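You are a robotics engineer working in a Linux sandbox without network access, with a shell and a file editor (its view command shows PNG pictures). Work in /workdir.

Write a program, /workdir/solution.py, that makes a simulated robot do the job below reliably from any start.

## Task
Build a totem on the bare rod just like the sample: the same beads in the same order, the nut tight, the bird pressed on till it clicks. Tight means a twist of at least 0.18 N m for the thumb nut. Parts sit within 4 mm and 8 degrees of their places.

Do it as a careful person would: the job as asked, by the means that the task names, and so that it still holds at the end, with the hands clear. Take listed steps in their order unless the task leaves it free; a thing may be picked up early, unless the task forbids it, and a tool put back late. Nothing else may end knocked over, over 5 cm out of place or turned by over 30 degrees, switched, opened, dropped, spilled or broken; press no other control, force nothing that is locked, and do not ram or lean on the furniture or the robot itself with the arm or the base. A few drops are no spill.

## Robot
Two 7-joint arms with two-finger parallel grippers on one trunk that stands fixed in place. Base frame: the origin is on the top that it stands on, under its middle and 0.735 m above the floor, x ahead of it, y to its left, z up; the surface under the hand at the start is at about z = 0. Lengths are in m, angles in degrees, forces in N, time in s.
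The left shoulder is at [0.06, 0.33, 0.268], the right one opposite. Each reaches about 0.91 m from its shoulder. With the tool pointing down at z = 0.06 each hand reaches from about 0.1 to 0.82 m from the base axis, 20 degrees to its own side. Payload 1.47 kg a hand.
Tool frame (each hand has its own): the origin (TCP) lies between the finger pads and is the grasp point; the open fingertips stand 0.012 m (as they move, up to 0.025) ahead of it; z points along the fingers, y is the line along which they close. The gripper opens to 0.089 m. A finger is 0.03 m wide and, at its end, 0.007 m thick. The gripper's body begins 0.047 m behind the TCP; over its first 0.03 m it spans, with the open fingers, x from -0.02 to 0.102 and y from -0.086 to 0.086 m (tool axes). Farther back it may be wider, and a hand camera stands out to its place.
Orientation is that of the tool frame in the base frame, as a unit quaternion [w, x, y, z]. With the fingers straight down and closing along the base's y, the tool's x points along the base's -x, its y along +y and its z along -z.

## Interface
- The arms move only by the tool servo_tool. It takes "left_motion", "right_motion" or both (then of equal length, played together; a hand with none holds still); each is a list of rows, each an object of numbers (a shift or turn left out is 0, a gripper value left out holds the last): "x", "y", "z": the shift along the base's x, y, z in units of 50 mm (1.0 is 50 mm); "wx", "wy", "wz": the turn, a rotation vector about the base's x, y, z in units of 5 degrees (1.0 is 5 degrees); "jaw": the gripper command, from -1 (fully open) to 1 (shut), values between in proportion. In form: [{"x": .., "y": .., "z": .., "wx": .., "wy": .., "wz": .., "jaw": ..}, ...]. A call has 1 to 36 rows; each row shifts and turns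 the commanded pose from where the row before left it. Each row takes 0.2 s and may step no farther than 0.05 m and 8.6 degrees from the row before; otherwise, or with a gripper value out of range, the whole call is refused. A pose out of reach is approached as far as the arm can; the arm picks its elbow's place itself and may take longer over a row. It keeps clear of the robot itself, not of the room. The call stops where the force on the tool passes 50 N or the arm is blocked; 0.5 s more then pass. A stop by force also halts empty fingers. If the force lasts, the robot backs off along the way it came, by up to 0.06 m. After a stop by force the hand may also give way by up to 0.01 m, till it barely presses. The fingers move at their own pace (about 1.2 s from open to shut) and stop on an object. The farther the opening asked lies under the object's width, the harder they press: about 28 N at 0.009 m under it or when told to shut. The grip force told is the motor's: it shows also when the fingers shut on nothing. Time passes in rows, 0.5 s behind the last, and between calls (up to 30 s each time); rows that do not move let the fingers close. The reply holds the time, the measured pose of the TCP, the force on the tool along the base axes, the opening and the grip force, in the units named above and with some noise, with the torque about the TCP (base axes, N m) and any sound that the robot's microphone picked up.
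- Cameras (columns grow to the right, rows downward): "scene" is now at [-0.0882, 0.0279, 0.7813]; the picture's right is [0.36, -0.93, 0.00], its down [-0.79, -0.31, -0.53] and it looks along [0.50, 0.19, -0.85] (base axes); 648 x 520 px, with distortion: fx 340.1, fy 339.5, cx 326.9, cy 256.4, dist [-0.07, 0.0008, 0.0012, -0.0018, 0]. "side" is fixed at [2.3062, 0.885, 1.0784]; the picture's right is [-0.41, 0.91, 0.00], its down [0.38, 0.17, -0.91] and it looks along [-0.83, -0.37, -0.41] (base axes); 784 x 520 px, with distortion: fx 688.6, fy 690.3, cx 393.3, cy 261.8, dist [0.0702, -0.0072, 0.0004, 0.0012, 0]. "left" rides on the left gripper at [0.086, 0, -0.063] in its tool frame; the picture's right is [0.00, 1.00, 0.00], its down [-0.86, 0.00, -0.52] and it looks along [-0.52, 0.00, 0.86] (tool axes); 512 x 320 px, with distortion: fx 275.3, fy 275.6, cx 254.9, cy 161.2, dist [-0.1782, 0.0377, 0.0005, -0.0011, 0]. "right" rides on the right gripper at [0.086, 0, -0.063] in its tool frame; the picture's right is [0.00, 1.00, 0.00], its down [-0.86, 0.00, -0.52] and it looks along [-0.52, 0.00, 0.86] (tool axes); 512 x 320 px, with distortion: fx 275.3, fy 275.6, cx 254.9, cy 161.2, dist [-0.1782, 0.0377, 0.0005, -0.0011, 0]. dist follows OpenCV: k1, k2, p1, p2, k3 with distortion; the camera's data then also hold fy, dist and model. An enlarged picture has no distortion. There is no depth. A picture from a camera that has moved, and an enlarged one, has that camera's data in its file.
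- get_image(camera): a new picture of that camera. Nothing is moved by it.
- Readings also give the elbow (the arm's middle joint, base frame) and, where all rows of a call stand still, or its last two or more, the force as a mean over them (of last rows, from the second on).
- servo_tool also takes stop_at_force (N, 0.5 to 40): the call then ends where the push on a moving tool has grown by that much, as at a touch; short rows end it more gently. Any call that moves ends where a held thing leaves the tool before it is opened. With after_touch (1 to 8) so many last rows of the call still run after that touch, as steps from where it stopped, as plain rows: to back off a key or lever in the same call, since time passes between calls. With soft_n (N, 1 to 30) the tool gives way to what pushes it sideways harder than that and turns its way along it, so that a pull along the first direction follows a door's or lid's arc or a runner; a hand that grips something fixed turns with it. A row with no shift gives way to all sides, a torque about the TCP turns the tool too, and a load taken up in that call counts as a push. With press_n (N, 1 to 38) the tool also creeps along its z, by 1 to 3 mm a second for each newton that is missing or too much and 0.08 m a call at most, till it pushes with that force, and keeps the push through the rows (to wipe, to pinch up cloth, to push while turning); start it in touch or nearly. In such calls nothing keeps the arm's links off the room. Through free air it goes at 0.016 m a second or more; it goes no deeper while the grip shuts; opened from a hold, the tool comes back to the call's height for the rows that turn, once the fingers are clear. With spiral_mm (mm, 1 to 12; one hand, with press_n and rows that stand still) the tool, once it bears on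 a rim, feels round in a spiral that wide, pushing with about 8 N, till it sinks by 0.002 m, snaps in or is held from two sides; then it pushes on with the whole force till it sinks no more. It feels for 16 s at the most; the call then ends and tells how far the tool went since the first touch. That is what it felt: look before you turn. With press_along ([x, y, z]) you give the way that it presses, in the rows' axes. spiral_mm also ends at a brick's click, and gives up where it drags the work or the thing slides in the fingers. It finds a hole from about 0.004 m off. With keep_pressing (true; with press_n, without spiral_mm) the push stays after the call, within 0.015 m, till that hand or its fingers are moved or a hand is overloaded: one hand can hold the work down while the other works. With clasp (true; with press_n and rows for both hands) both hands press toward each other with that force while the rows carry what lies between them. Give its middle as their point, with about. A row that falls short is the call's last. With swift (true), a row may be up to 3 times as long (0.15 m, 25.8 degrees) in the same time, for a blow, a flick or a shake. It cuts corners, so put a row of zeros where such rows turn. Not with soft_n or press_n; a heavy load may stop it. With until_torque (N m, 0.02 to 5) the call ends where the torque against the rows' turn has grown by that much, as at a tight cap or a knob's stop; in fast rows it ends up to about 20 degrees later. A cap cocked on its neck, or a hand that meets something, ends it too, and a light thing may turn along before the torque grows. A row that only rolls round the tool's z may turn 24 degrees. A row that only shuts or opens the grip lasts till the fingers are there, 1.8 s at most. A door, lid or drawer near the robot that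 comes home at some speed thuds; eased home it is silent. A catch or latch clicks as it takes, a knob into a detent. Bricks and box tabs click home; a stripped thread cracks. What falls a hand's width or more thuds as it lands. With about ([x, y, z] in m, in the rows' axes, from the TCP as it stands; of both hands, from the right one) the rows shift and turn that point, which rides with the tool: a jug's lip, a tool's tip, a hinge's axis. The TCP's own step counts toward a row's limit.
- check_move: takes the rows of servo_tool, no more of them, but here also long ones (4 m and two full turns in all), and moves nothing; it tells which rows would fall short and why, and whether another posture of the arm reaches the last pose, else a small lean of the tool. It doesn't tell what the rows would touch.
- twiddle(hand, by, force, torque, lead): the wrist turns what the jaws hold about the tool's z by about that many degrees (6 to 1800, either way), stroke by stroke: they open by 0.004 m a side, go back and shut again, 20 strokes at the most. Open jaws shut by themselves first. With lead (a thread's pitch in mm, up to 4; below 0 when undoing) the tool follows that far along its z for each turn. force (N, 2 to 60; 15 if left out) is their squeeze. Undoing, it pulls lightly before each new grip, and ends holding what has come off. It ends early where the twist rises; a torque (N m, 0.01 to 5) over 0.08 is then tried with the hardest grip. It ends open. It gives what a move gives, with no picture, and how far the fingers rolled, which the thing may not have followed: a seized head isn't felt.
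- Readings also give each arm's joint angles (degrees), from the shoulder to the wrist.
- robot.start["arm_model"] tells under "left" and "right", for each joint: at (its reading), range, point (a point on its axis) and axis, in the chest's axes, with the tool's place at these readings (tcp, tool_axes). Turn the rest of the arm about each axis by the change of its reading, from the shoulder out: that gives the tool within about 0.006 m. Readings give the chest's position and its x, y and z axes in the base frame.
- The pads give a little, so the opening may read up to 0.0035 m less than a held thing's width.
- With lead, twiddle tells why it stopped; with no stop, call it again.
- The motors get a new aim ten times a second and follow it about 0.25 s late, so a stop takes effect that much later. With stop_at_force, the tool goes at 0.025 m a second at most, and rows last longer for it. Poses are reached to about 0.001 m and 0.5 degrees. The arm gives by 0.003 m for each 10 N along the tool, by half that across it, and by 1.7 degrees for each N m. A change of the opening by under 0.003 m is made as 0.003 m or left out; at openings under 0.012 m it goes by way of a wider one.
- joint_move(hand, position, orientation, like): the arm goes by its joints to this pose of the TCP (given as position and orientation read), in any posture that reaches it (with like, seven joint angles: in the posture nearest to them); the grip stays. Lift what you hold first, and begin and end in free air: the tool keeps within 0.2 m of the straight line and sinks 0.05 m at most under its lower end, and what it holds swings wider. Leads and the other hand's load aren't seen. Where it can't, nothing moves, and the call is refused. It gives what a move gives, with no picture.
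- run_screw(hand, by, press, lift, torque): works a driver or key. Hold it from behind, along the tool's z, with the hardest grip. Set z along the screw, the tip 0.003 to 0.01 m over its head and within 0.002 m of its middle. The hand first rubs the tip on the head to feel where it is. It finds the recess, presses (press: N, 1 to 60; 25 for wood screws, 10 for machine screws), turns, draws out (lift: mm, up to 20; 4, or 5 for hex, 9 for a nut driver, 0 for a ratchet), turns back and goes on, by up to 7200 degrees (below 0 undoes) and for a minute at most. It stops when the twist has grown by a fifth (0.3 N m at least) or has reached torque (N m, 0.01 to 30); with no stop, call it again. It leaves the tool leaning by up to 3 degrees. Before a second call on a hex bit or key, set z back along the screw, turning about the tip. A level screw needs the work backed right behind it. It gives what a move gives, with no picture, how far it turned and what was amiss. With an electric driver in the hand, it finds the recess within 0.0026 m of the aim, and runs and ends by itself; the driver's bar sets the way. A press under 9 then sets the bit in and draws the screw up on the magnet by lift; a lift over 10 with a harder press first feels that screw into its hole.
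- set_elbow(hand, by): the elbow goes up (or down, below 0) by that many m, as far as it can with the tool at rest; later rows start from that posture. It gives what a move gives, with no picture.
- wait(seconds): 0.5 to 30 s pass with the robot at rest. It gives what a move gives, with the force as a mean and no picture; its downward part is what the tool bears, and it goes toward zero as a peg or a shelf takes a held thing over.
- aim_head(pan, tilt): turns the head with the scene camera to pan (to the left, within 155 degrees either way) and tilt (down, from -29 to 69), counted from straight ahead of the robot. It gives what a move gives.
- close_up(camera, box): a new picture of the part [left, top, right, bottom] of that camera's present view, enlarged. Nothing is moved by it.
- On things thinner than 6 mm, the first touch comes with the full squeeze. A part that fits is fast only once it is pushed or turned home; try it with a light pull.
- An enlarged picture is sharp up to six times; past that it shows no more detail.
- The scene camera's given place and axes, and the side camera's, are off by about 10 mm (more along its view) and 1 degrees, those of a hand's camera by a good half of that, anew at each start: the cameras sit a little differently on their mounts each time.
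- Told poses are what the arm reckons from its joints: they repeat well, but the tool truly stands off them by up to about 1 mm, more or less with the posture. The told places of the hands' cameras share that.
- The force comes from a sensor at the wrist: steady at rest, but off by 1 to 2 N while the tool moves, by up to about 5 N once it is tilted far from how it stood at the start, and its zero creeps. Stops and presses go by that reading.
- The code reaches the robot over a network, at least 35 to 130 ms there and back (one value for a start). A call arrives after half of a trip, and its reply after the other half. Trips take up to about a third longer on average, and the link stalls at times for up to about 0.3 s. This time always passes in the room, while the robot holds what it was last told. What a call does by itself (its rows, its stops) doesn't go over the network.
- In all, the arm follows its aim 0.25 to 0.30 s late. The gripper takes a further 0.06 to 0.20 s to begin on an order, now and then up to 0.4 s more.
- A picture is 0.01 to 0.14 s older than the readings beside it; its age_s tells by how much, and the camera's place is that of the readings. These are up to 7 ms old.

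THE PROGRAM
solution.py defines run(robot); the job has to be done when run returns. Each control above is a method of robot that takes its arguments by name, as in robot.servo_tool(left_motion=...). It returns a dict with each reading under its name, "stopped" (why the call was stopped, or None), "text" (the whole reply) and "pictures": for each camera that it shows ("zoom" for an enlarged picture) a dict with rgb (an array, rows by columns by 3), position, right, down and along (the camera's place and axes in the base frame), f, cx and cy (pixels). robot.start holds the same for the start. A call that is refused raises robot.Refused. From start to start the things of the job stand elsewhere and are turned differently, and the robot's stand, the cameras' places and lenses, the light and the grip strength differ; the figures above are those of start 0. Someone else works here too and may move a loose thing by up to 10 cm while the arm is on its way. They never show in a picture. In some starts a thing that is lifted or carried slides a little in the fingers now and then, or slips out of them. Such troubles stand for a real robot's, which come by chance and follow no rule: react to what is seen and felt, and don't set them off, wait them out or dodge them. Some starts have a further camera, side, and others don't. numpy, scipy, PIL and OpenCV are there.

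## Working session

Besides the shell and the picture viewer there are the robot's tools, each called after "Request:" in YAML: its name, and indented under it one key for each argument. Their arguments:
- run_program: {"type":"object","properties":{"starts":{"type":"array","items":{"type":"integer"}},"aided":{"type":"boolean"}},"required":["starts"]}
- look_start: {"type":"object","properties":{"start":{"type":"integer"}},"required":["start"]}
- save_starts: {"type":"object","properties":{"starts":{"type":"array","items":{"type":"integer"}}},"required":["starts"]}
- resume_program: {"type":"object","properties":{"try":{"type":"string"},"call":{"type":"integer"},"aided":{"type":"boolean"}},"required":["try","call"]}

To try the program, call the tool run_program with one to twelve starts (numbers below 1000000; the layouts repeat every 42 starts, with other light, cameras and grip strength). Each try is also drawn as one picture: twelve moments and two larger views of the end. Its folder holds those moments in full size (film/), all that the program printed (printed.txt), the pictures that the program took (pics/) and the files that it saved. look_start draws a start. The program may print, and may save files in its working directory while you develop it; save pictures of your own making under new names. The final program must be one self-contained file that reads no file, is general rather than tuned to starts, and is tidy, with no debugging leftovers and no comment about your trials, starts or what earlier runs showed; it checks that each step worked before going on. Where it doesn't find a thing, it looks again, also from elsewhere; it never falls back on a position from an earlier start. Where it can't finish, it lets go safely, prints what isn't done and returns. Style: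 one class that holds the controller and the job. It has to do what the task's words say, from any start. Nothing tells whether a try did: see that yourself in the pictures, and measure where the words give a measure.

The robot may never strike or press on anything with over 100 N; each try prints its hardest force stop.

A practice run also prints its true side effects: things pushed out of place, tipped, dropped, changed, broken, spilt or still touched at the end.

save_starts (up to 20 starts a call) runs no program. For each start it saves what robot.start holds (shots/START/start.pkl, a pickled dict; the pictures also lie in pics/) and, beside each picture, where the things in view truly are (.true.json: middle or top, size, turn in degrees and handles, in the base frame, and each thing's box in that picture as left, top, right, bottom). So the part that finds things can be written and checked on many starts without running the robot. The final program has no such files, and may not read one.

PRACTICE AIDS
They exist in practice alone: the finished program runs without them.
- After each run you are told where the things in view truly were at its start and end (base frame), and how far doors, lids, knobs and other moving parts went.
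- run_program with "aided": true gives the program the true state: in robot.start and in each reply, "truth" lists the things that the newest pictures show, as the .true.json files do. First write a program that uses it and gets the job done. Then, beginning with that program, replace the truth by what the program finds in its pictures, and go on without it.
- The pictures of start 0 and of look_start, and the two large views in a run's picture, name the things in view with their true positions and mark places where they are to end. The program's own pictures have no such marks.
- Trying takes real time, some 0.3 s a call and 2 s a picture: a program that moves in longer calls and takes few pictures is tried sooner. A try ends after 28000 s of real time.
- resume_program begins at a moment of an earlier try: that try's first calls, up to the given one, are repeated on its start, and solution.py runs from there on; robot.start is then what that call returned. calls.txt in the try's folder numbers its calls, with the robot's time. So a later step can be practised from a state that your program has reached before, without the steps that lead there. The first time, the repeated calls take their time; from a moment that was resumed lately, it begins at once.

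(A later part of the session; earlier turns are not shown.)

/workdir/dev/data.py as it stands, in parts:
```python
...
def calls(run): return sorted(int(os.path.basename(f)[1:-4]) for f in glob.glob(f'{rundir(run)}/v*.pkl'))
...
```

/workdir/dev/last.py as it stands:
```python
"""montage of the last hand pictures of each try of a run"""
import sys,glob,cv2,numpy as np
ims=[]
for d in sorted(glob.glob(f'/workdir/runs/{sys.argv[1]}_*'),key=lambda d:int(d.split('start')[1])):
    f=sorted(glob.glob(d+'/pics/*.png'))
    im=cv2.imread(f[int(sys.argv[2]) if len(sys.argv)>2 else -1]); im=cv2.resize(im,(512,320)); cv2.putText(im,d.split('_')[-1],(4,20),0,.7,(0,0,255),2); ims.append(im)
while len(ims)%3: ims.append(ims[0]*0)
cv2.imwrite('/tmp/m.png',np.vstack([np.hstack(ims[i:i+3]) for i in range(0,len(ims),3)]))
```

Request:
run_program:
  starts: [100,101,102,103,104,105,106,107,108,109,110,111]
  aided: false

```text
start 100: the program ran to its end; ended at 919 s after 525 calls; force stops 0; side effects: none; picture: runs/055_start100/film.png
truly, at the start (base frame, m): totem stand middle [0.497, 0.157, 0.144], turned 47.0 degrees; ball bead middle [0.205, 0.148, 0.02], turned -70.0 degrees; saucer bead middle [0.644, 0.283, 0.009], turned 180.0 degrees; melon bead middle [0.53, 0.375, 0.018], turned -126.0 degrees; drum bead middle [0.397, 0.081, 0.015], turned -102.0 degrees; diamond bead middle [0.324, 0.26, 0.015], turned 28.0 degrees; bell bead middle [0.658, 0.126, 0.017], turned -43.0 degrees; berry bead middle [0.55, 0.263, 0.014], turned -108.0 degrees; thumb nut middle [0.432, -0.16, 0.007], turned -46.0 degrees; bird finial middle [0.304, 0.107, 0.012], turned 74.0 degrees; sample totem middle [0.391, 0.404, 0.163], turned 40.0 degrees; barrel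 bead middle [0.361, -0.021, 0.023], turned 45.0 degrees; cone bead middle [0.495, -0.014, 0.016], turned 45.0 degrees
truly, at the end (base frame, m): totem stand middle [0.497, 0.157, 0.144], turned 46.0 degrees; ball bead middle [0.498, 0.156, 0.065], turned 146.0 degrees; saucer bead middle [0.496, 0.157, 0.094], turned -154.0 degrees; melon bead middle [0.496, 0.157, 0.121], turned 157.0 degrees; drum bead middle [0.498, 0.157, 0.154], turned -110.0 degrees; diamond bead middle [0.497, 0.156, 0.184], turned -20.0 degrees; bell bead middle [0.498, 0.157, 0.216], turned -82.0 degrees; berry bead middle [0.497, 0.157, 0.246], turned -147.0 degrees; thumb nut middle [0.497, 0.157, 0.267], turned -15.0 degrees; bird finial middle [0.497, 0.156, 0.303], turned 124.0 degrees; sample totem middle [0.391, 0.404, 0.163], turned 40.0 degrees
The saucer: it slid to the fingertips.
The diamond: stopped (left hand): the held thing left the tool; the commanded pose is now the measured one.
The bell: it moved, or something is in the way.

start 101: the program ran to its end; ended at 738 s after 386 calls; force stops 0; side effects: none; picture: runs/055_start101/film.png
truly, at the start (base frame, m): totem stand middle [0.339, 0.075, 0.144], turned -94.0 degrees; ball bead middle [0.56, -0.05, 0.02], turned 34.0 degrees; saucer bead middle [0.468, 0.342, 0.009], turned -107.0 degrees; melon bead middle [0.373, 0.351, 0.018], turned -166.0 degrees; drum bead middle [0.483, 0.075, 0.015], turned -53.0 degrees; diamond bead middle [0.526, -0.15, 0.015], turned -164.0 degrees; bell bead middle [0.549, 0.246, 0.017], turned -178.0 degrees; berry bead middle [0.38, -0.064, 0.014], turned -56.0 degrees; thumb nut middle [0.456, 0.246, 0.007], turned 4.0 degrees; bird finial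 middle [0.562, 0.168, 0.012], turned -30.0 degrees; barrel bead middle [0.47, -0.06, 0.023], turned 90.0 degrees; cone bead middle [0.56, 0.04, 0.016], turned 90.0 degrees; sample totem middle [0.162, 0.187, 0.163], turned 111.0 degrees
truly, at the end (base frame, m): totem stand middle [0.339, 0.075, 0.144], turned -94.0 degrees; ball bead middle [0.34, 0.075, 0.065], turned 140.0 degrees; saucer bead middle [0.339, 0.074, 0.094], turned -106.0 degrees; melon bead middle [0.34, 0.074, 0.121], turned 49.0 degrees; drum bead middle [0.34, 0.074, 0.154], turned -13.0 degrees; diamond bead middle [0.34, 0.074, 0.184], turned -2.0 degrees; bell bead middle [0.338, 0.075, 0.216], turned 178.0 degrees; berry bead middle [0.339, 0.075, 0.246], turned -52.0 degrees; thumb nut middle [0.339, 0.075, 0.267], turned -64.0 degrees; bird finial middle [0.338, 0.075, 0.303], turned -20.0 degrees

start 102: the program ran to its end; ended at 711 s after 376 calls; force stops 0; side effects: none; picture: runs/055_start102/film.png
truly, at the start (base frame, m): totem stand middle [0.388, 0.073, 0.144], turned 46.0 degrees; ball bead middle [0.313, -0.219, 0.02], turned -94.0 degrees; saucer bead middle [0.444, 0.193, 0.009], turned -76.0 degrees; melon bead middle [0.543, 0.119, 0.018], turned 153.0 degrees; drum bead middle [0.239, 0.017, 0.015], turned 57.0 degrees; diamond bead middle [0.513, 0.037, 0.015], turned -59.0 degrees; bell bead middle [0.654, 0.21, 0.017], turned 99.0 degrees; berry bead middle [0.582, 0.175, 0.014], turned -134.0 degrees; thumb nut middle [0.53, -0.056, 0.007], turned 16.0 degrees; bird finial middle [0.268, 0.147, 0.012], turned -54.0 degrees; sample totem middle [0.403, 0.355, 0.163], turned 16.0 degrees; barrel bead middle [0.29, -0.092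, 0.023], turned 45.0 degrees; cone bead middle [0.424, -0.085, 0.016], turned 45.0 degrees
truly, at the end (base frame, m): totem stand middle [0.389, 0.073, 0.144], turned 46.0 degrees; ball bead middle [0.389, 0.072, 0.065], turned -93.0 degrees; saucer bead middle [0.389, 0.072, 0.094], turned -87.0 degrees; melon bead middle [0.388, 0.074, 0.121], turned 118.0 degrees; drum bead middle [0.388, 0.072, 0.154], turned 47.0 degrees; diamond bead middle [0.388, 0.072, 0.184], turned -37.0 degrees; bell bead middle [0.389, 0.072, 0.216], turned 69.0 degrees; berry bead middle [0.388, 0.074, 0.246], turned -148.0 degrees; thumb nut middle [0.389, 0.073, 0.267], turned -14.0 degrees; bird finial middle [0.388, 0.073, 0.303], turned -39.0 degrees

start 103: the program ran to its end; ended at 762 s after 402 calls; force stops 0; side effects: none; picture: runs/055_start103/film.png
truly, at the start (base frame, m): totem stand middle [0.443, 0.192, 0.144], turned -128.0 degrees; ball bead middle [0.312, -0.128, 0.02], turned -156.0 degrees; saucer bead middle [0.673, 0.3, 0.009], turned -5.0 degrees; melon bead middle [0.526, 0.071, 0.018], turned -141.0 degrees; drum bead middle [0.168, 0.143, 0.015], turned 122.0 degrees; diamond bead middle [0.336, 0.12, 0.015], turned -123.0 degrees; bell bead middle [0.699, 0.151, 0.017], turned 4.0 degrees; berry bead middle [0.606, 0.19, 0.014], turned -43.0 degrees; thumb nut middle [0.389, -0.109, 0.007], turned -53.0 degrees; bird finial middle [0.618, 0.008, 0.012], turned -137.0 degrees; sample totem middle [0.322, 0.394, 0.163], turned 83.0 degrees; cone bead middle [0.495, -0.014, 0.016], turned 45.0 degrees; barrel bead middle [0.361, -0.021, 0.023], turned 45.0 degrees
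truly, at the end (base frame, m): totem stand middle [0.443, 0.192, 0.144], turned -128.0 degrees; ball bead middle [0.443, 0.191, 0.065], turned -54.0 degrees; saucer bead middle [0.444, 0.191, 0.094], turned 13.0 degrees; melon bead middle [0.444, 0.191, 0.121], turned -77.0 degrees; drum bead middle [0.443, 0.193, 0.154], turned -88.0 degrees; diamond bead middle [0.444, 0.192, 0.184], turned -97.0 degrees; bell bead middle [0.444, 0.192, 0.216], turned 69.0 degrees; berry bead middle [0.443, 0.192, 0.246], turned 3.0 degrees; thumb nut middle [0.443, 0.192, 0.267], turned -61.0 degrees; bird finial middle [0.444, 0.192, 0.303], turned -178.0 degrees; sample totem middle [0.322, 0.394, 0.163], turned 83.0 degrees

start 104: the program ran to its end; ended at 743 s after 391 calls; force stops 0; side effects: none; picture: runs/055_start104/film.png
truly, at the start (base frame, m): totem stand middle [0.539, 0.195, 0.144], turned 111.0 degrees; ball bead middle [0.365, -0.156, 0.02], turned 27.0 degrees; saucer bead middle [0.679, 0.276, 0.009], turned -177.0 degrees; melon bead middle [0.639, 0.365, 0.018], turned 76.0 degrees; drum bead middle [0.389, 0.233, 0.015], turned 154.0 degrees; diamond bead middle [0.428, 0.02, 0.015], turned 29.0 degrees; bell bead middle [0.744, 0.17, 0.017], turned 105.0 degrees; berry bead middle [0.454, 0.307, 0.014], turned -130.0 degrees; thumb nut middle [0.333, 0.164, 0.007], turned 66.0 degrees; bird finial middle [0.596, 0.039, 0.012], turned 59.0 degrees; sample totem middle [0.378, 0.444, 0.163], turned 82.0 degrees; cone bead middle [0.495, -0.014, 0.016], turned 45.0 degrees; barrel bead middle [0.361, -0.021, 0.023], turned 45.0 degrees
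truly, at the end (base frame, m): totem stand middle [0.539, 0.195, 0.144], turned 111.0 degrees; ball bead middle [0.538, 0.195, 0.065], turned -13.0 degrees; saucer bead middle [0.54, 0.196, 0.094], turned 149.0 degrees; melon bead middle [0.539, 0.195, 0.121], turned -179.0 degrees; drum bead middle [0.539, 0.195, 0.154], turned 73.0 degrees; diamond bead middle [0.538, 0.195, 0.184], turned 12.0 degrees; bell bead middle [0.538, 0.195, 0.216], turned 40.0 degrees; berry bead middle [0.538, 0.196, 0.246], turned -145.0 degrees; thumb nut middle [0.539, 0.195, 0.267], turned 25.0 degrees; bird finial middle [0.538, 0.196, 0.303], turned -20.0 degrees; sample totem middle [0.378, 0.444, 0.163], turned 82.0 degrees

start 105: the program ran to its end; ended at 762 s after 408 calls; force stops 0; side effects: none; picture: runs/055_start105/film.png
truly, at the start (base frame, m): totem stand middle [0.398, 0.331, 0.144], turned -100.0 degrees; ball bead middle [0.55, 0.347, 0.02], turned -76.0 degrees; saucer bead middle [0.501, 0.489, 0.009], turned -53.0 degrees; melon bead middle [0.596, 0.454, 0.018], turned 12.0 degrees; drum bead middle [0.426, -0.003, 0.015], turned 80.0 degrees; diamond bead middle [0.249, 0.222, 0.015], turned 147.0 degrees; bell bead middle [0.601, 0.565, 0.017], turned 95.0 degrees; berry bead middle [0.377, 0.206, 0.014], turned -7.0 degrees; thumb nut middle [0.366, 0.452, 0.007], turned -4.0 degrees; bird finial middle [0.356, 0.593, 0.012], turned 21.0 degrees; barrel bead middle [0.47, 0.14, 0.023], turned 90.0 degrees; sample totem middle [0.21, 0.481, 0.163], turned 54.0 degrees; cone bead middle [0.56, 0.24, 0.016], turned 90.0 degrees
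truly, at the end (base frame, m): totem stand middle [0.398, 0.331, 0.144], turned -100.0 degrees; ball bead middle [0.398, 0.331, 0.065], turned -19.0 degrees; saucer bead middle [0.399, 0.331, 0.094], turned -40.0 degrees; melon bead middle [0.399, 0.332, 0.121], turned 1.0 degrees; drum bead middle [0.399, 0.331, 0.154], turned 67.0 degrees; diamond bead middle [0.399, 0.331, 0.184], turned -143.0 degrees; bell bead middle [0.398, 0.33, 0.216], turned 51.0 degrees; berry bead middle [0.397, 0.331, 0.246], turned 13.0 degrees; thumb nut middle [0.398, 0.331, 0.267], turned -6.0 degrees; bird finial middle [0.397, 0.331, 0.303], turned 21.0 degrees; sample totem middle [0.21, 0.481, 0.163], turned 54.0 degrees
The melon: the lift was stopped.
The drum: the lift was stopped.

start 106: the program ran to its end; ended at 754 s after 393 calls; force stops 0; side effects: none; picture: runs/055_start106/film.png
truly, at the start (base frame, m): totem stand middle [0.377, 0.19, 0.144], turned 46.0 degrees; ball bead middle [0.54, 0.112, 0.02], turned 135.0 degrees; saucer bead middle [0.537, 0.223, 0.009], turned 103.0 degrees; melon bead middle [0.624, 0.083, 0.018], turned 61.0 degrees; drum bead middle [0.455, 0.301, 0.015], turned 82.0 degrees; diamond bead middle [0.292, 0.093, 0.015], turned -157.0 degrees; bell bead middle [0.721, 0.193, 0.017], turned -6.0 degrees; berry bead middle [0.424, 0.025, 0.014], turned 36.0 degrees; thumb nut middle [0.287, -0.051, 0.007], turned -167.0 degrees; bird finial middle [0.611, 0.292, 0.012], turned -123.0 degrees; sample totem middle [0.38, 0.455, 0.163], turned 85.0 degrees; cone bead middle [0.495, -0.014, 0.016], turned 45.0 degrees; barrel bead middle [0.361, -0.021, 0.023], turned 45.0 degrees
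truly, at the end (base frame, m): totem stand middle [0.377, 0.191, 0.144], turned 46.0 degrees; ball bead middle [0.377, 0.19, 0.065], turned -133.0 degrees; saucer bead middle [0.378, 0.191, 0.094], turned 101.0 degrees; melon bead middle [0.378, 0.19, 0.121], turned 157.0 degrees; drum bead middle [0.377, 0.191, 0.154], turned 88.0 degrees; diamond bead middle [0.378, 0.191, 0.184], turned -135.0 degrees; bell bead middle [0.376, 0.19, 0.216], turned 18.0 degrees; berry bead middle [0.377, 0.19, 0.246], turned 40.0 degrees; thumb nut middle [0.377, 0.191, 0.267], turned 155.0 degrees; bird finial middle [0.378, 0.191, 0.303], turned -160.0 degrees; sample totem middle [0.38, 0.455, 0.163], turned 85.0 degrees
The melon: it lies elsewhere now.

start 107: the program ran to its end; ended at 741 s after 380 calls; force stops 0; side effects: none; picture: runs/055_start107/film.png
truly, at the start (base frame, m): totem stand middle [0.235, 0.27, 0.144], turned 41.0 degrees; ball bead middle [0.147, 0.127, 0.02], turned -153.0 degrees; saucer bead middle [0.384, 0.396, 0.009], turned 113.0 degrees; melon bead middle [0.384, 0.229, 0.018], turned 136.0 degrees; drum bead middle [0.476, 0.277, 0.015], turned 74.0 degrees; diamond bead middle [0.334, 0.068, 0.015], turned -149.0 degrees; bell bead middle [0.523, 0.549, 0.017], turned 0.0 degrees; berry bead middle [0.441, 0.545, 0.014], turned -173.0 degrees; thumb nut middle [0.43, 0.007, 0.007], turned -43.0 degrees; bird finial middle [0.521, 0.435, 0.012], turned 150.0 degrees; barrel bead middle [0.42, 0.09, 0.023], turned 90.0 degrees; sample totem middle [0.195, 0.463, 0.163], turned 108.0 degrees; cone bead middle [0.51, 0.19, 0.016], turned 90.0 degrees
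truly, at the end (base frame, m): totem stand middle [0.235, 0.27, 0.144], turned 41.0 degrees; ball bead middle [0.236, 0.271, 0.065], turned 155.0 degrees; melon bead middle [0.236, 0.27, 0.121], turned -5.0 degrees; drum bead middle [0.236, 0.27, 0.154], turned 96.0 degrees; diamond bead middle [0.235, 0.27, 0.184], turned -103.0 degrees; bell bead middle [0.236, 0.271, 0.216], turned 45.0 degrees; berry bead middle [0.235, 0.27, 0.246], turned -176.0 degrees; thumb nut middle [0.235, 0.27, 0.267], turned -45.0 degrees; bird finial middle [0.235, 0.271, 0.303], turned -40.0 degrees; sample totem middle [0.195, 0.463, 0.163], turned 108.0 degrees

start 108: the program ran to its end; ended at 873 s after 428 calls; force stops 0; side effects: none; picture: runs/055_start108/film.png
truly, at the start (base frame, m): totem stand middle [0.308, 0.144, 0.144], turned -111.0 degrees; ball bead middle [0.475, -0.166, 0.02], turned -146.0 degrees; saucer bead middle [0.458, 0.303, 0.009], turned 94.0 degrees; melon bead middle [0.465, 0.028, 0.018], turned 111.0 degrees; drum bead middle [0.259, -0.034, 0.015], turned 34.0 degrees; diamond bead middle [0.449, 0.166, 0.015], turned 134.0 degrees; bell bead middle [0.586, 0.379, 0.017], turned -123.0 degrees; berry bead middle [0.277, 0.285, 0.014], turned -29.0 degrees; thumb nut middle [0.534, 0.181, 0.007], turned 156.0 degrees; bird finial middle [0.595, -0.037, 0.012], turned 101.0 degrees; barrel bead middle [0.47, -0.06, 0.023], turned 90.0 degrees; cone bead middle [0.56, 0.04, 0.016], turned 90.0 degrees; sample totem middle [0.1, 0.171, 0.163], turned 114.0 degrees
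truly, at the end (base frame, m): totem stand middle [0.308, 0.144, 0.144], turned -111.0 degrees; ball bead middle [0.309, 0.145, 0.065], turned -105.0 degrees; saucer bead middle [0.309, 0.144, 0.094], turned 84.0 degrees; melon bead middle [0.309, 0.145, 0.121], turned 27.0 degrees; drum bead middle [0.308, 0.145, 0.154], turned 53.0 degrees; diamond bead middle [0.308, 0.145, 0.184], turned -172.0 degrees; bell bead middle [0.307, 0.144, 0.216], turned 125.0 degrees; berry bead middle [0.308, 0.144, 0.246], turned 15.0 degrees; thumb nut middle [0.308, 0.144, 0.267], turned 138.0 degrees; bird finial middle [0.309, 0.145, 0.303], turned -117.0 degrees
The drum: it moved, or something is in the way.
The bell: the lift was stopped.

start 109: the program ran to its end; ended at 702 s after 369 calls; force stops 0; side effects: none; picture: runs/055_start109/film.png
truly, at the start (base frame, m): totem stand middle [0.375, 0.188, 0.144], turned -106.0 degrees; ball bead middle [0.391, -0.13, 0.02], turned 43.0 degrees; saucer bead middle [0.654, 0.276, 0.009], turned -111.0 degrees; melon bead middle [0.662, 0.159, 0.018], turned 9.0 degrees; drum bead middle [0.227, 0.127, 0.015], turned -178.0 degrees; diamond bead middle [0.422, 0.015, 0.015], turned 36.0 degrees; bell bead middle [0.536, 0.333, 0.017], turned -4.0 degrees; berry bead middle [0.509, 0.101, 0.014], turned -176.0 degrees; thumb nut middle [0.497, 0.271, 0.007], turned 117.0 degrees; bird finial middle [0.583, 0.198, 0.013], turned -58.0 degrees; sample totem middle [0.335, 0.404, 0.163], turned 42.0 degrees; cone bead middle [0.495, -0.014, 0.016], turned 45.0 degrees; barrel bead middle [0.361, -0.021, 0.023], turned 45.0 degrees
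truly, at the end (base frame, m): totem stand middle [0.375, 0.188, 0.144], turned -106.0 degrees; ball bead middle [0.376, 0.189, 0.065], turned 146.0 degrees; saucer bead middle [0.375, 0.188, 0.094], turned -90.0 degrees; melon bead middle [0.375, 0.188, 0.121], turned 13.0 degrees; drum bead middle [0.375, 0.188, 0.154], turned 121.0 degrees; diamond bead middle [0.376, 0.189, 0.184], turned 56.0 degrees; bell bead middle [0.376, 0.188, 0.216], turned -15.0 degrees; berry bead middle [0.375, 0.188, 0.246], turned -168.0 degrees; thumb nut middle [0.375, 0.188, 0.267], turned 93.0 degrees; bird finial middle [0.374, 0.189, 0.303], turned -43.0 degrees; sample totem middle [0.335, 0.404, 0.163], turned 42.0 degrees

start 110: the program ran to its end; ended at 768 s after 391 calls; force stops 0; side effects: none; picture: runs/055_start110/film.png
truly, at the start (base frame, m): totem stand middle [0.423, 0.132, 0.144], turned 40.0 degrees; ball bead middle [0.586, 0.034, 0.02], turned -97.0 degrees; saucer bead middle [0.547, 0.248, 0.009], turned 40.0 degrees; melon bead middle [0.618, 0.166, 0.018], turned -162.0 degrees; drum bead middle [0.321, 0.265, 0.015], turned 65.0 degrees; diamond bead middle [0.246, 0.119, 0.015], turned -86.0 degrees; bell bead middle [0.575, 0.357, 0.017], turned 5.0 degrees; berry bead middle [0.475, 0.31, 0.014], turned 149.0 degrees; thumb nut middle [0.719, 0.213, 0.007], turned -68.0 degrees; bird finial middle [0.376, -0.115, 0.012], turned 43.0 degrees; cone bead middle [0.495, -0.014, 0.016], turned 45.0 degrees; barrel bead middle [0.361, -0.021, 0.023], turned 45.0 degrees; sample totem middle [0.407, 0.425, 0.163], turned 58.0 degrees
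truly, at the end (base frame, m): totem stand middle [0.423, 0.132, 0.144], turned 40.0 degrees; ball bead middle [0.422, 0.132, 0.065], turned -48.0 degrees; saucer bead middle [0.424, 0.133, 0.094], turned 39.0 degrees; melon bead middle [0.422, 0.132, 0.121], turned -84.0 degrees; drum bead middle [0.423, 0.131, 0.154], turned 67.0 degrees; diamond bead middle [0.423, 0.134, 0.184], turned -50.0 degrees; bell bead middle [0.423, 0.132, 0.216], turned -82.0 degrees; berry bead middle [0.423, 0.133, 0.246], turned 158.0 degrees; thumb nut middle [0.423, 0.132, 0.267], turned -54.0 degrees; bird finial middle [0.424, 0.132, 0.303], turned 161.0 degrees; sample totem middle [0.407, 0.425, 0.163], turned 58.0 degrees

start 111: the program ran to its end; ended at 753 s after 399 calls; force stops 0; side effects: none; picture: runs/055_start111/film.png
truly, at the start (base frame, m): totem stand middle [0.459, 0.158, 0.144], turned 147.0 degrees; ball bead middle [0.419, 0.005, 0.02], turned -143.0 degrees; saucer bead middle [0.623, 0.34, 0.009], turned -100.0 degrees; melon bead middle [0.666, 0.114, 0.018], turned -69.0 degrees; drum bead middle [0.271, 0.152, 0.015], turned 71.0 degrees; diamond bead middle [0.198, 0.062, 0.015], turned 7.0 degrees; bell bead middle [0.541, 0.049, 0.017], turned 109.0 degrees; berry bead middle [0.548, 0.263, 0.014], turned -155.0 degrees; thumb nut middle [0.595, 0.201, 0.007], turned 130.0 degrees; bird finial middle [0.353, 0.084, 0.012], turned 137.0 degrees; barrel bead middle [0.361, -0.021, 0.023], turned 45.0 degrees; sample totem middle [0.353, 0.39, 0.163], turned 8.0 degrees; cone bead middle [0.495, -0.014, 0.016], turned 45.0 degrees
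truly, at the end (base frame, m): totem stand middle [0.459, 0.158, 0.144], turned 147.0 degrees; ball bead middle [0.459, 0.157, 0.065], turned -78.0 degrees; saucer bead middle [0.458, 0.157, 0.094], turned -51.0 degrees; melon bead middle [0.459, 0.157, 0.121], turned 12.0 degrees; drum bead middle [0.459, 0.157, 0.154], turned 91.0 degrees; diamond bead middle [0.459, 0.158, 0.184], turned -76.0 degrees; bell bead middle [0.459, 0.157, 0.216], turned 148.0 degrees; berry bead middle [0.458, 0.158, 0.246], turned -173.0 degrees; thumb nut middle [0.459, 0.158, 0.267], turned 113.0 degrees; bird finial middle [0.46, 0.157, 0.303], turned 141.0 degrees; sample totem middle [0.353, 0.39, 0.163], turned 8.0 degrees
```

```bash
cd /workdir/dev; python last.py 055; cp /tmp/m.png /tmp/ends.png; ls ../runs/055_start107/ ../runs/055_start107/pics | head -20; ls ../runs/055_start107/pics/*.png | wc -l; head -3 ../runs/055_start107/calls.txt; cat ../runs/055_start107/printed.txt
```

```text
../runs/055_start107/:
calls.txt
film
film.png
pics
printed.txt
solution.py

../runs/055_start107/pics:
000_left.json
000_left.png
000_right.json
000_right.png
000_scene.json
000_scene.png
000_side.json
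000_side.png
006_right.json
006_right.png
011_right.json
85
1 1.4 s servo_tool
2 3.9 s joint_move
3 6.3 s joint_move
```

View /tmp/ends.png

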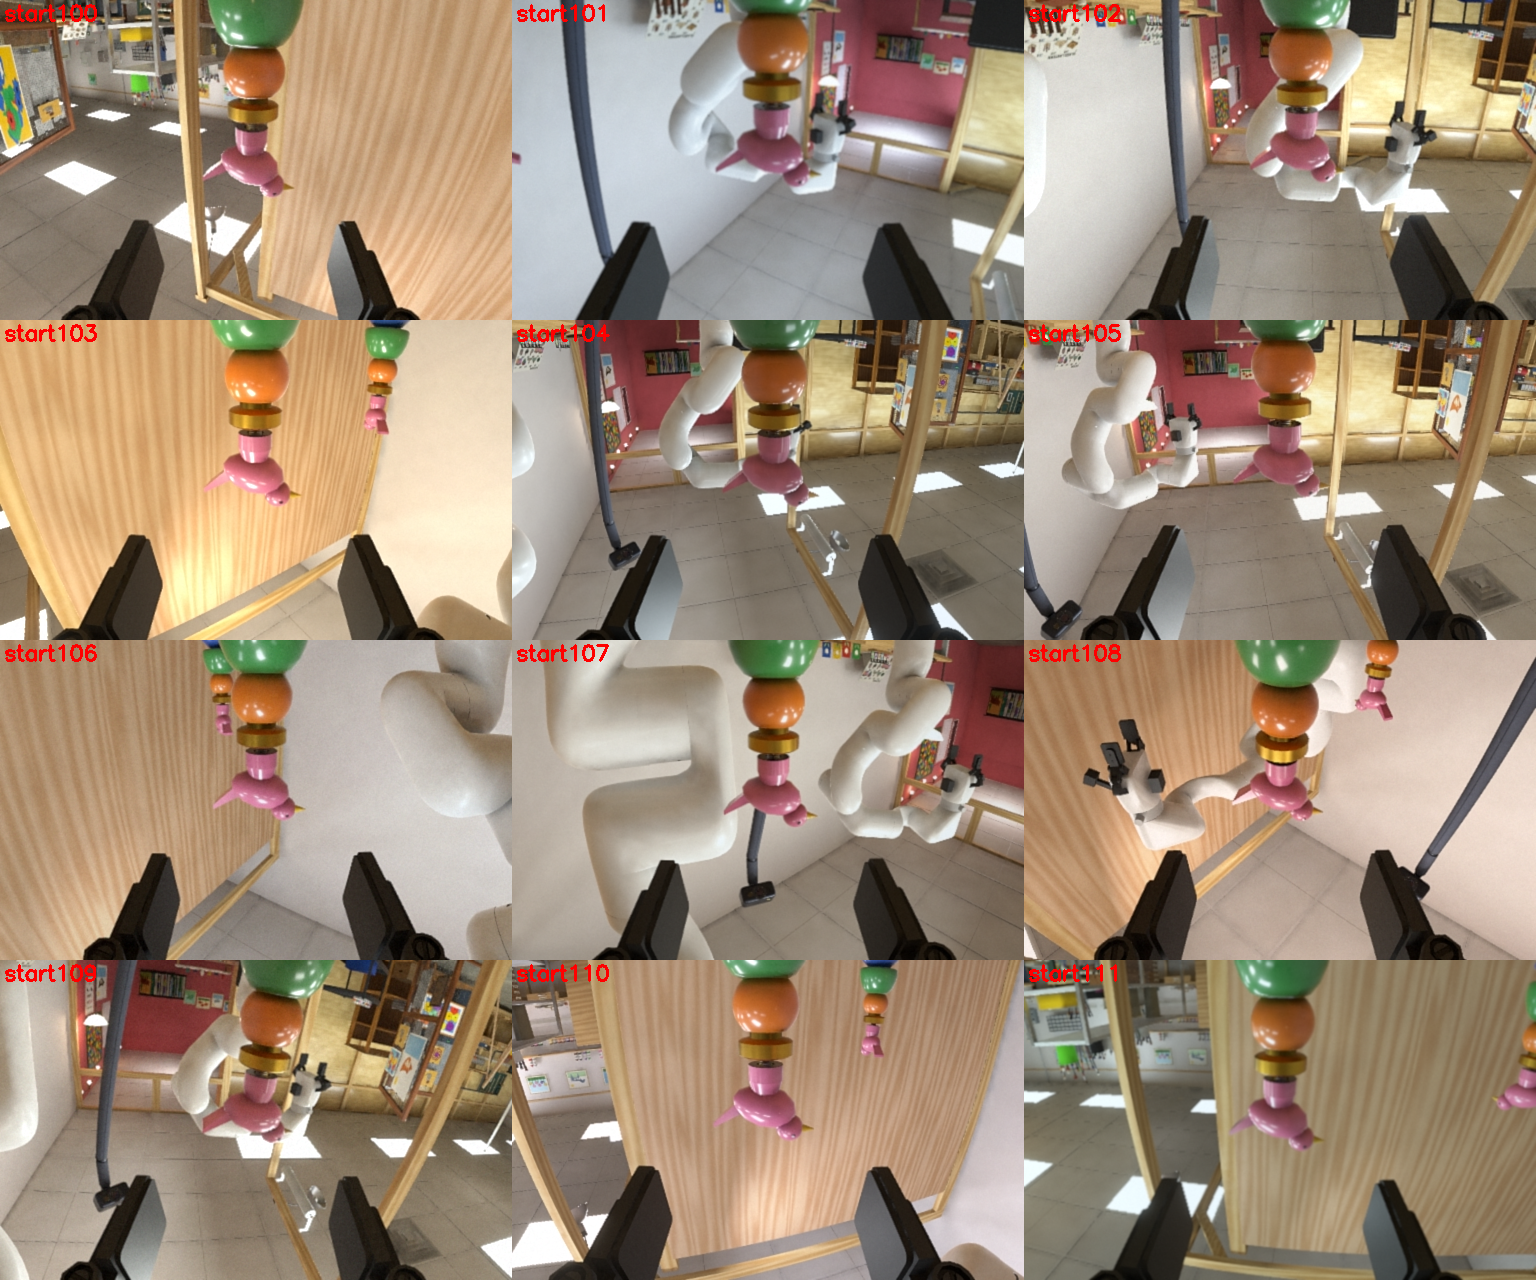

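View /workdir/runs/055_start107/film.png

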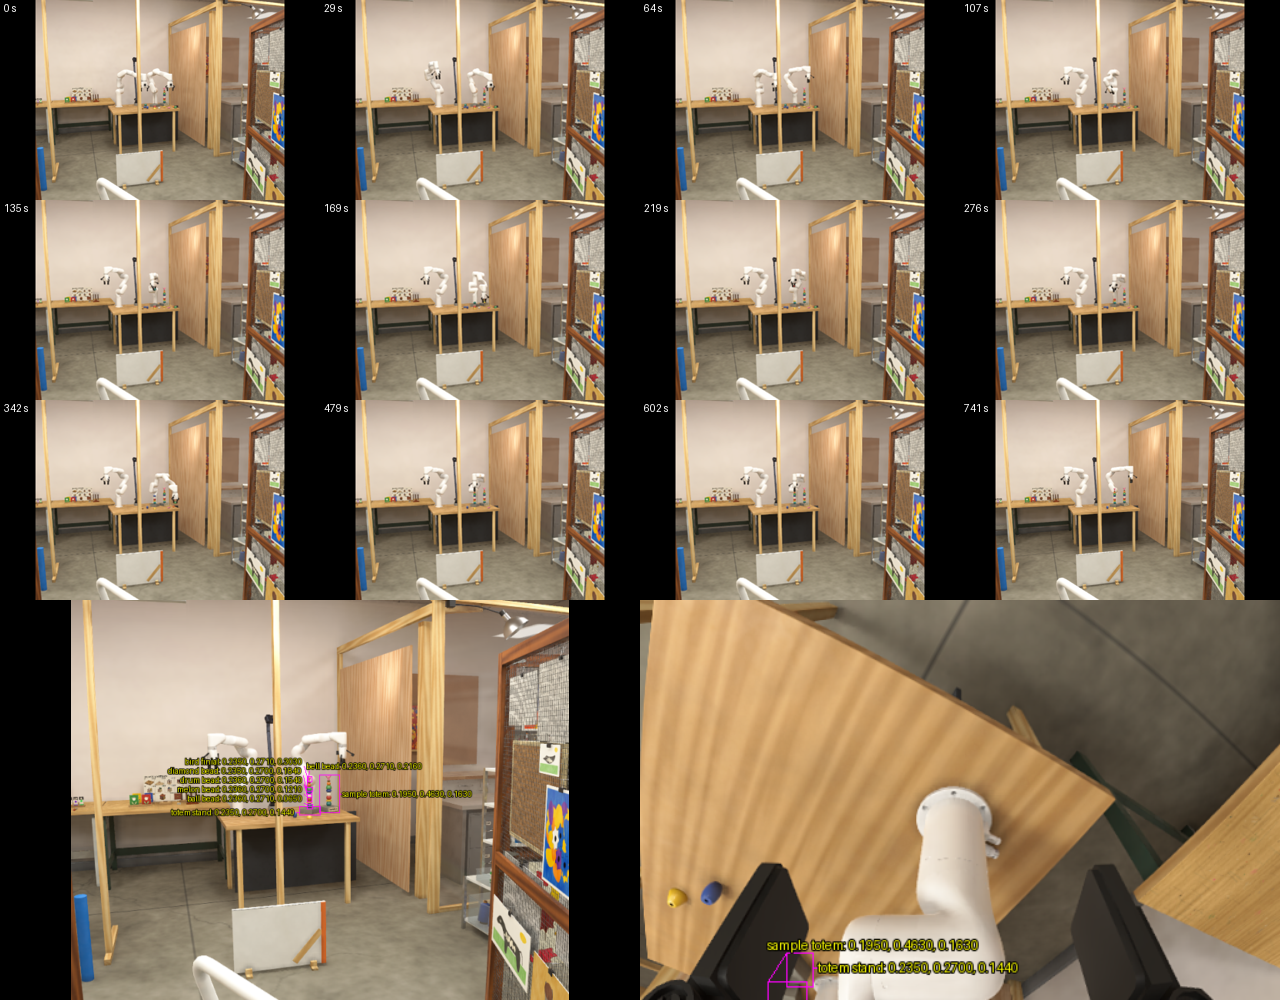

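```bash
cd /workdir/dev; for n in 100 105 108; do echo "== $n"; grep -n -B6 -A1 " wait" ../runs/055_start$n/calls.txt | awk '{printf "%s %s;", $1, $4}' | sed 's/[0-9]*[-:]//g'; echo; done; cat > t.py <<'EOF'
import cv2,glob,os,numpy as np,re
def pics(n): return {int(os.path.basename(f)[:3]):f for f in sorted(glob.glob(f'/workdir/runs/055_start{n}/pics/*.png'))}
def tile(n,c,P):
    im=cv2.resize(cv2.imread(P[c]),(384,240)); cv2.putText(im,f'{n}:{c}',(4,18),0,.6,(0,0,255),2); return im
rows=[]
for n in (100,105,108):
    P=pics(n); waits=[int(l.split()[0]) for l in open(f'/workdir/runs/055_start{n}/calls.txt') if 'wait' in l]
    for w in waits:
        before=[c for c in P if c<=w][-1:]; after=[c for c in P if c>w][:3]
        rows.append(np.hstack([tile(n,c,P) for c in before+after]))
P=pics(107); cs=[c for c in P if 115<c<175]; print(cs)
rows.append(np.hstack([tile(107,c,P) for c in cs[-10::3][:4]]))
cv2.imwrite('/tmp/m.png',np.vstack(rows))
EOF
python t.py
```

```text
== 100
122 servo_tool;123 get_image;124 joint_move;125 get_image;126 servo_tool;127 get_image;128 wait;129 joint_move; ;274 servo_tool;275 servo_tool;276 get_image;277 servo_tool;278 get_image;279 joint_move;280 wait;281 joint_move;
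== 105
130 servo_tool;131 get_image;132 servo_tool;133 servo_tool;134 get_image;135 servo_tool;136 wait;137 joint_move; ;176 servo_tool;177 get_image;178 servo_tool;179 servo_tool;180 get_image;181 servo_tool;182 wait;183 joint_move;
== 108
240 servo_tool;241 get_image;242 servo_tool;243 servo_tool;244 get_image;245 servo_tool;246 wait;247 joint_move;
[118, 121, 124, 127, 129, 131, 133, 146, 150, 154, 157, 159, 162, 165]
```

View /tmp/m.png

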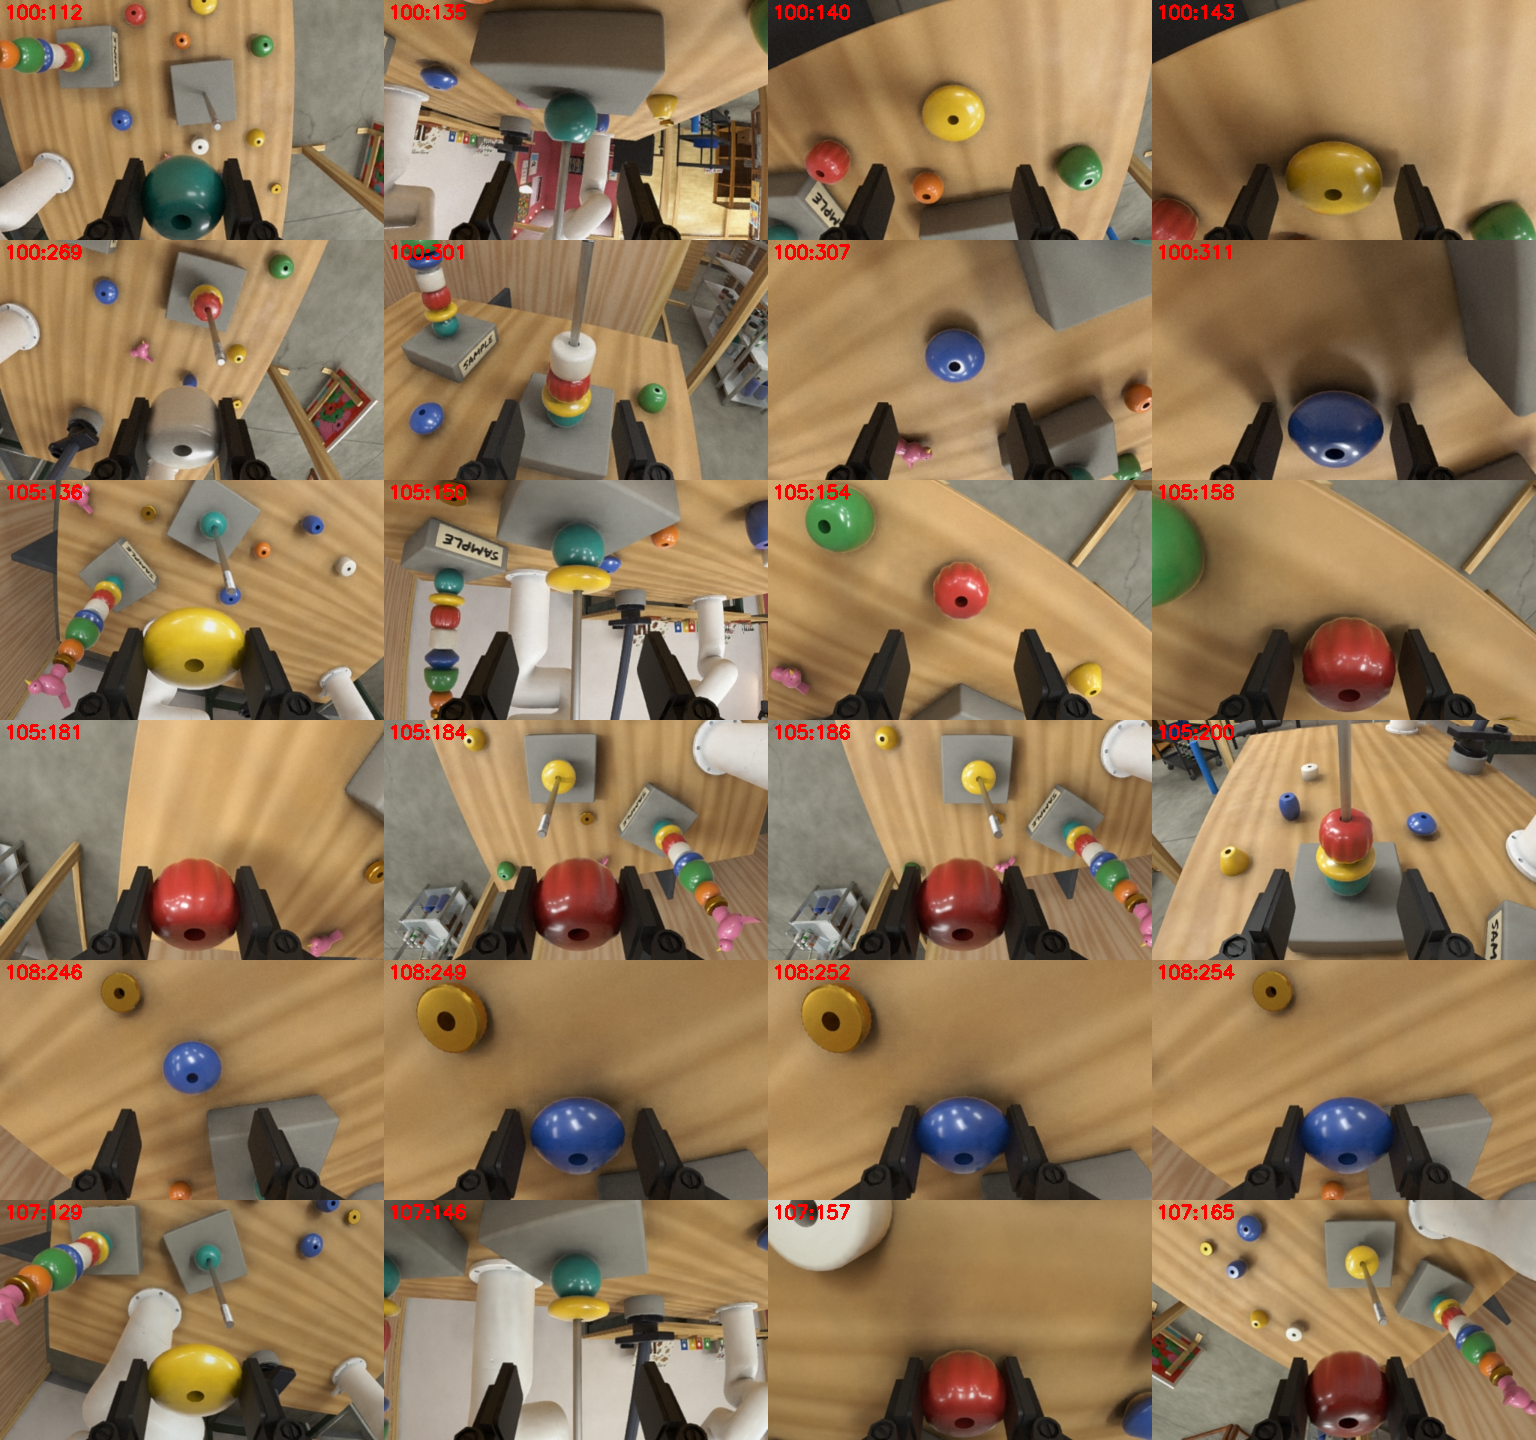

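```bash
cd /workdir/dev; cat > setb.py <<'EOF'
"""pictures before and after each setback with a load (wait call) of a final-build run"""
import cv2,glob,os,sys,numpy as np
rows=[]
for d in sorted(glob.glob(f'/workdir/runs/{sys.argv[1]}_*')):
    L=[l.split() for l in open(d+'/calls.txt')]
    F=[f for f in sorted(glob.glob(d+'/pics/*.png')) if not os.path.basename(f).startswith('000')]
    P=dict(zip([int(l[0]) for l in L if l[-1]=='get_image'],F))
    for w in [int(l[0]) for l in L if l[-1]=='wait']:
        tiles=[]
        for c in [c for c in P if c<=w][-1:]+[c for c in P if c>w][:3]:
            im=cv2.resize(cv2.imread(P[c]),(320,200)); cv2.putText(im,f'{d.split("start")[1]}:{c}',(4,18),0,.6,(0,0,255),2); tiles.append(im)
        rows.append(np.hstack(tiles))
cv2.imwrite('/tmp/m.png',np.vstack(rows)); print(len(rows))
EOF
python setb.py 055
```

```text
5
```

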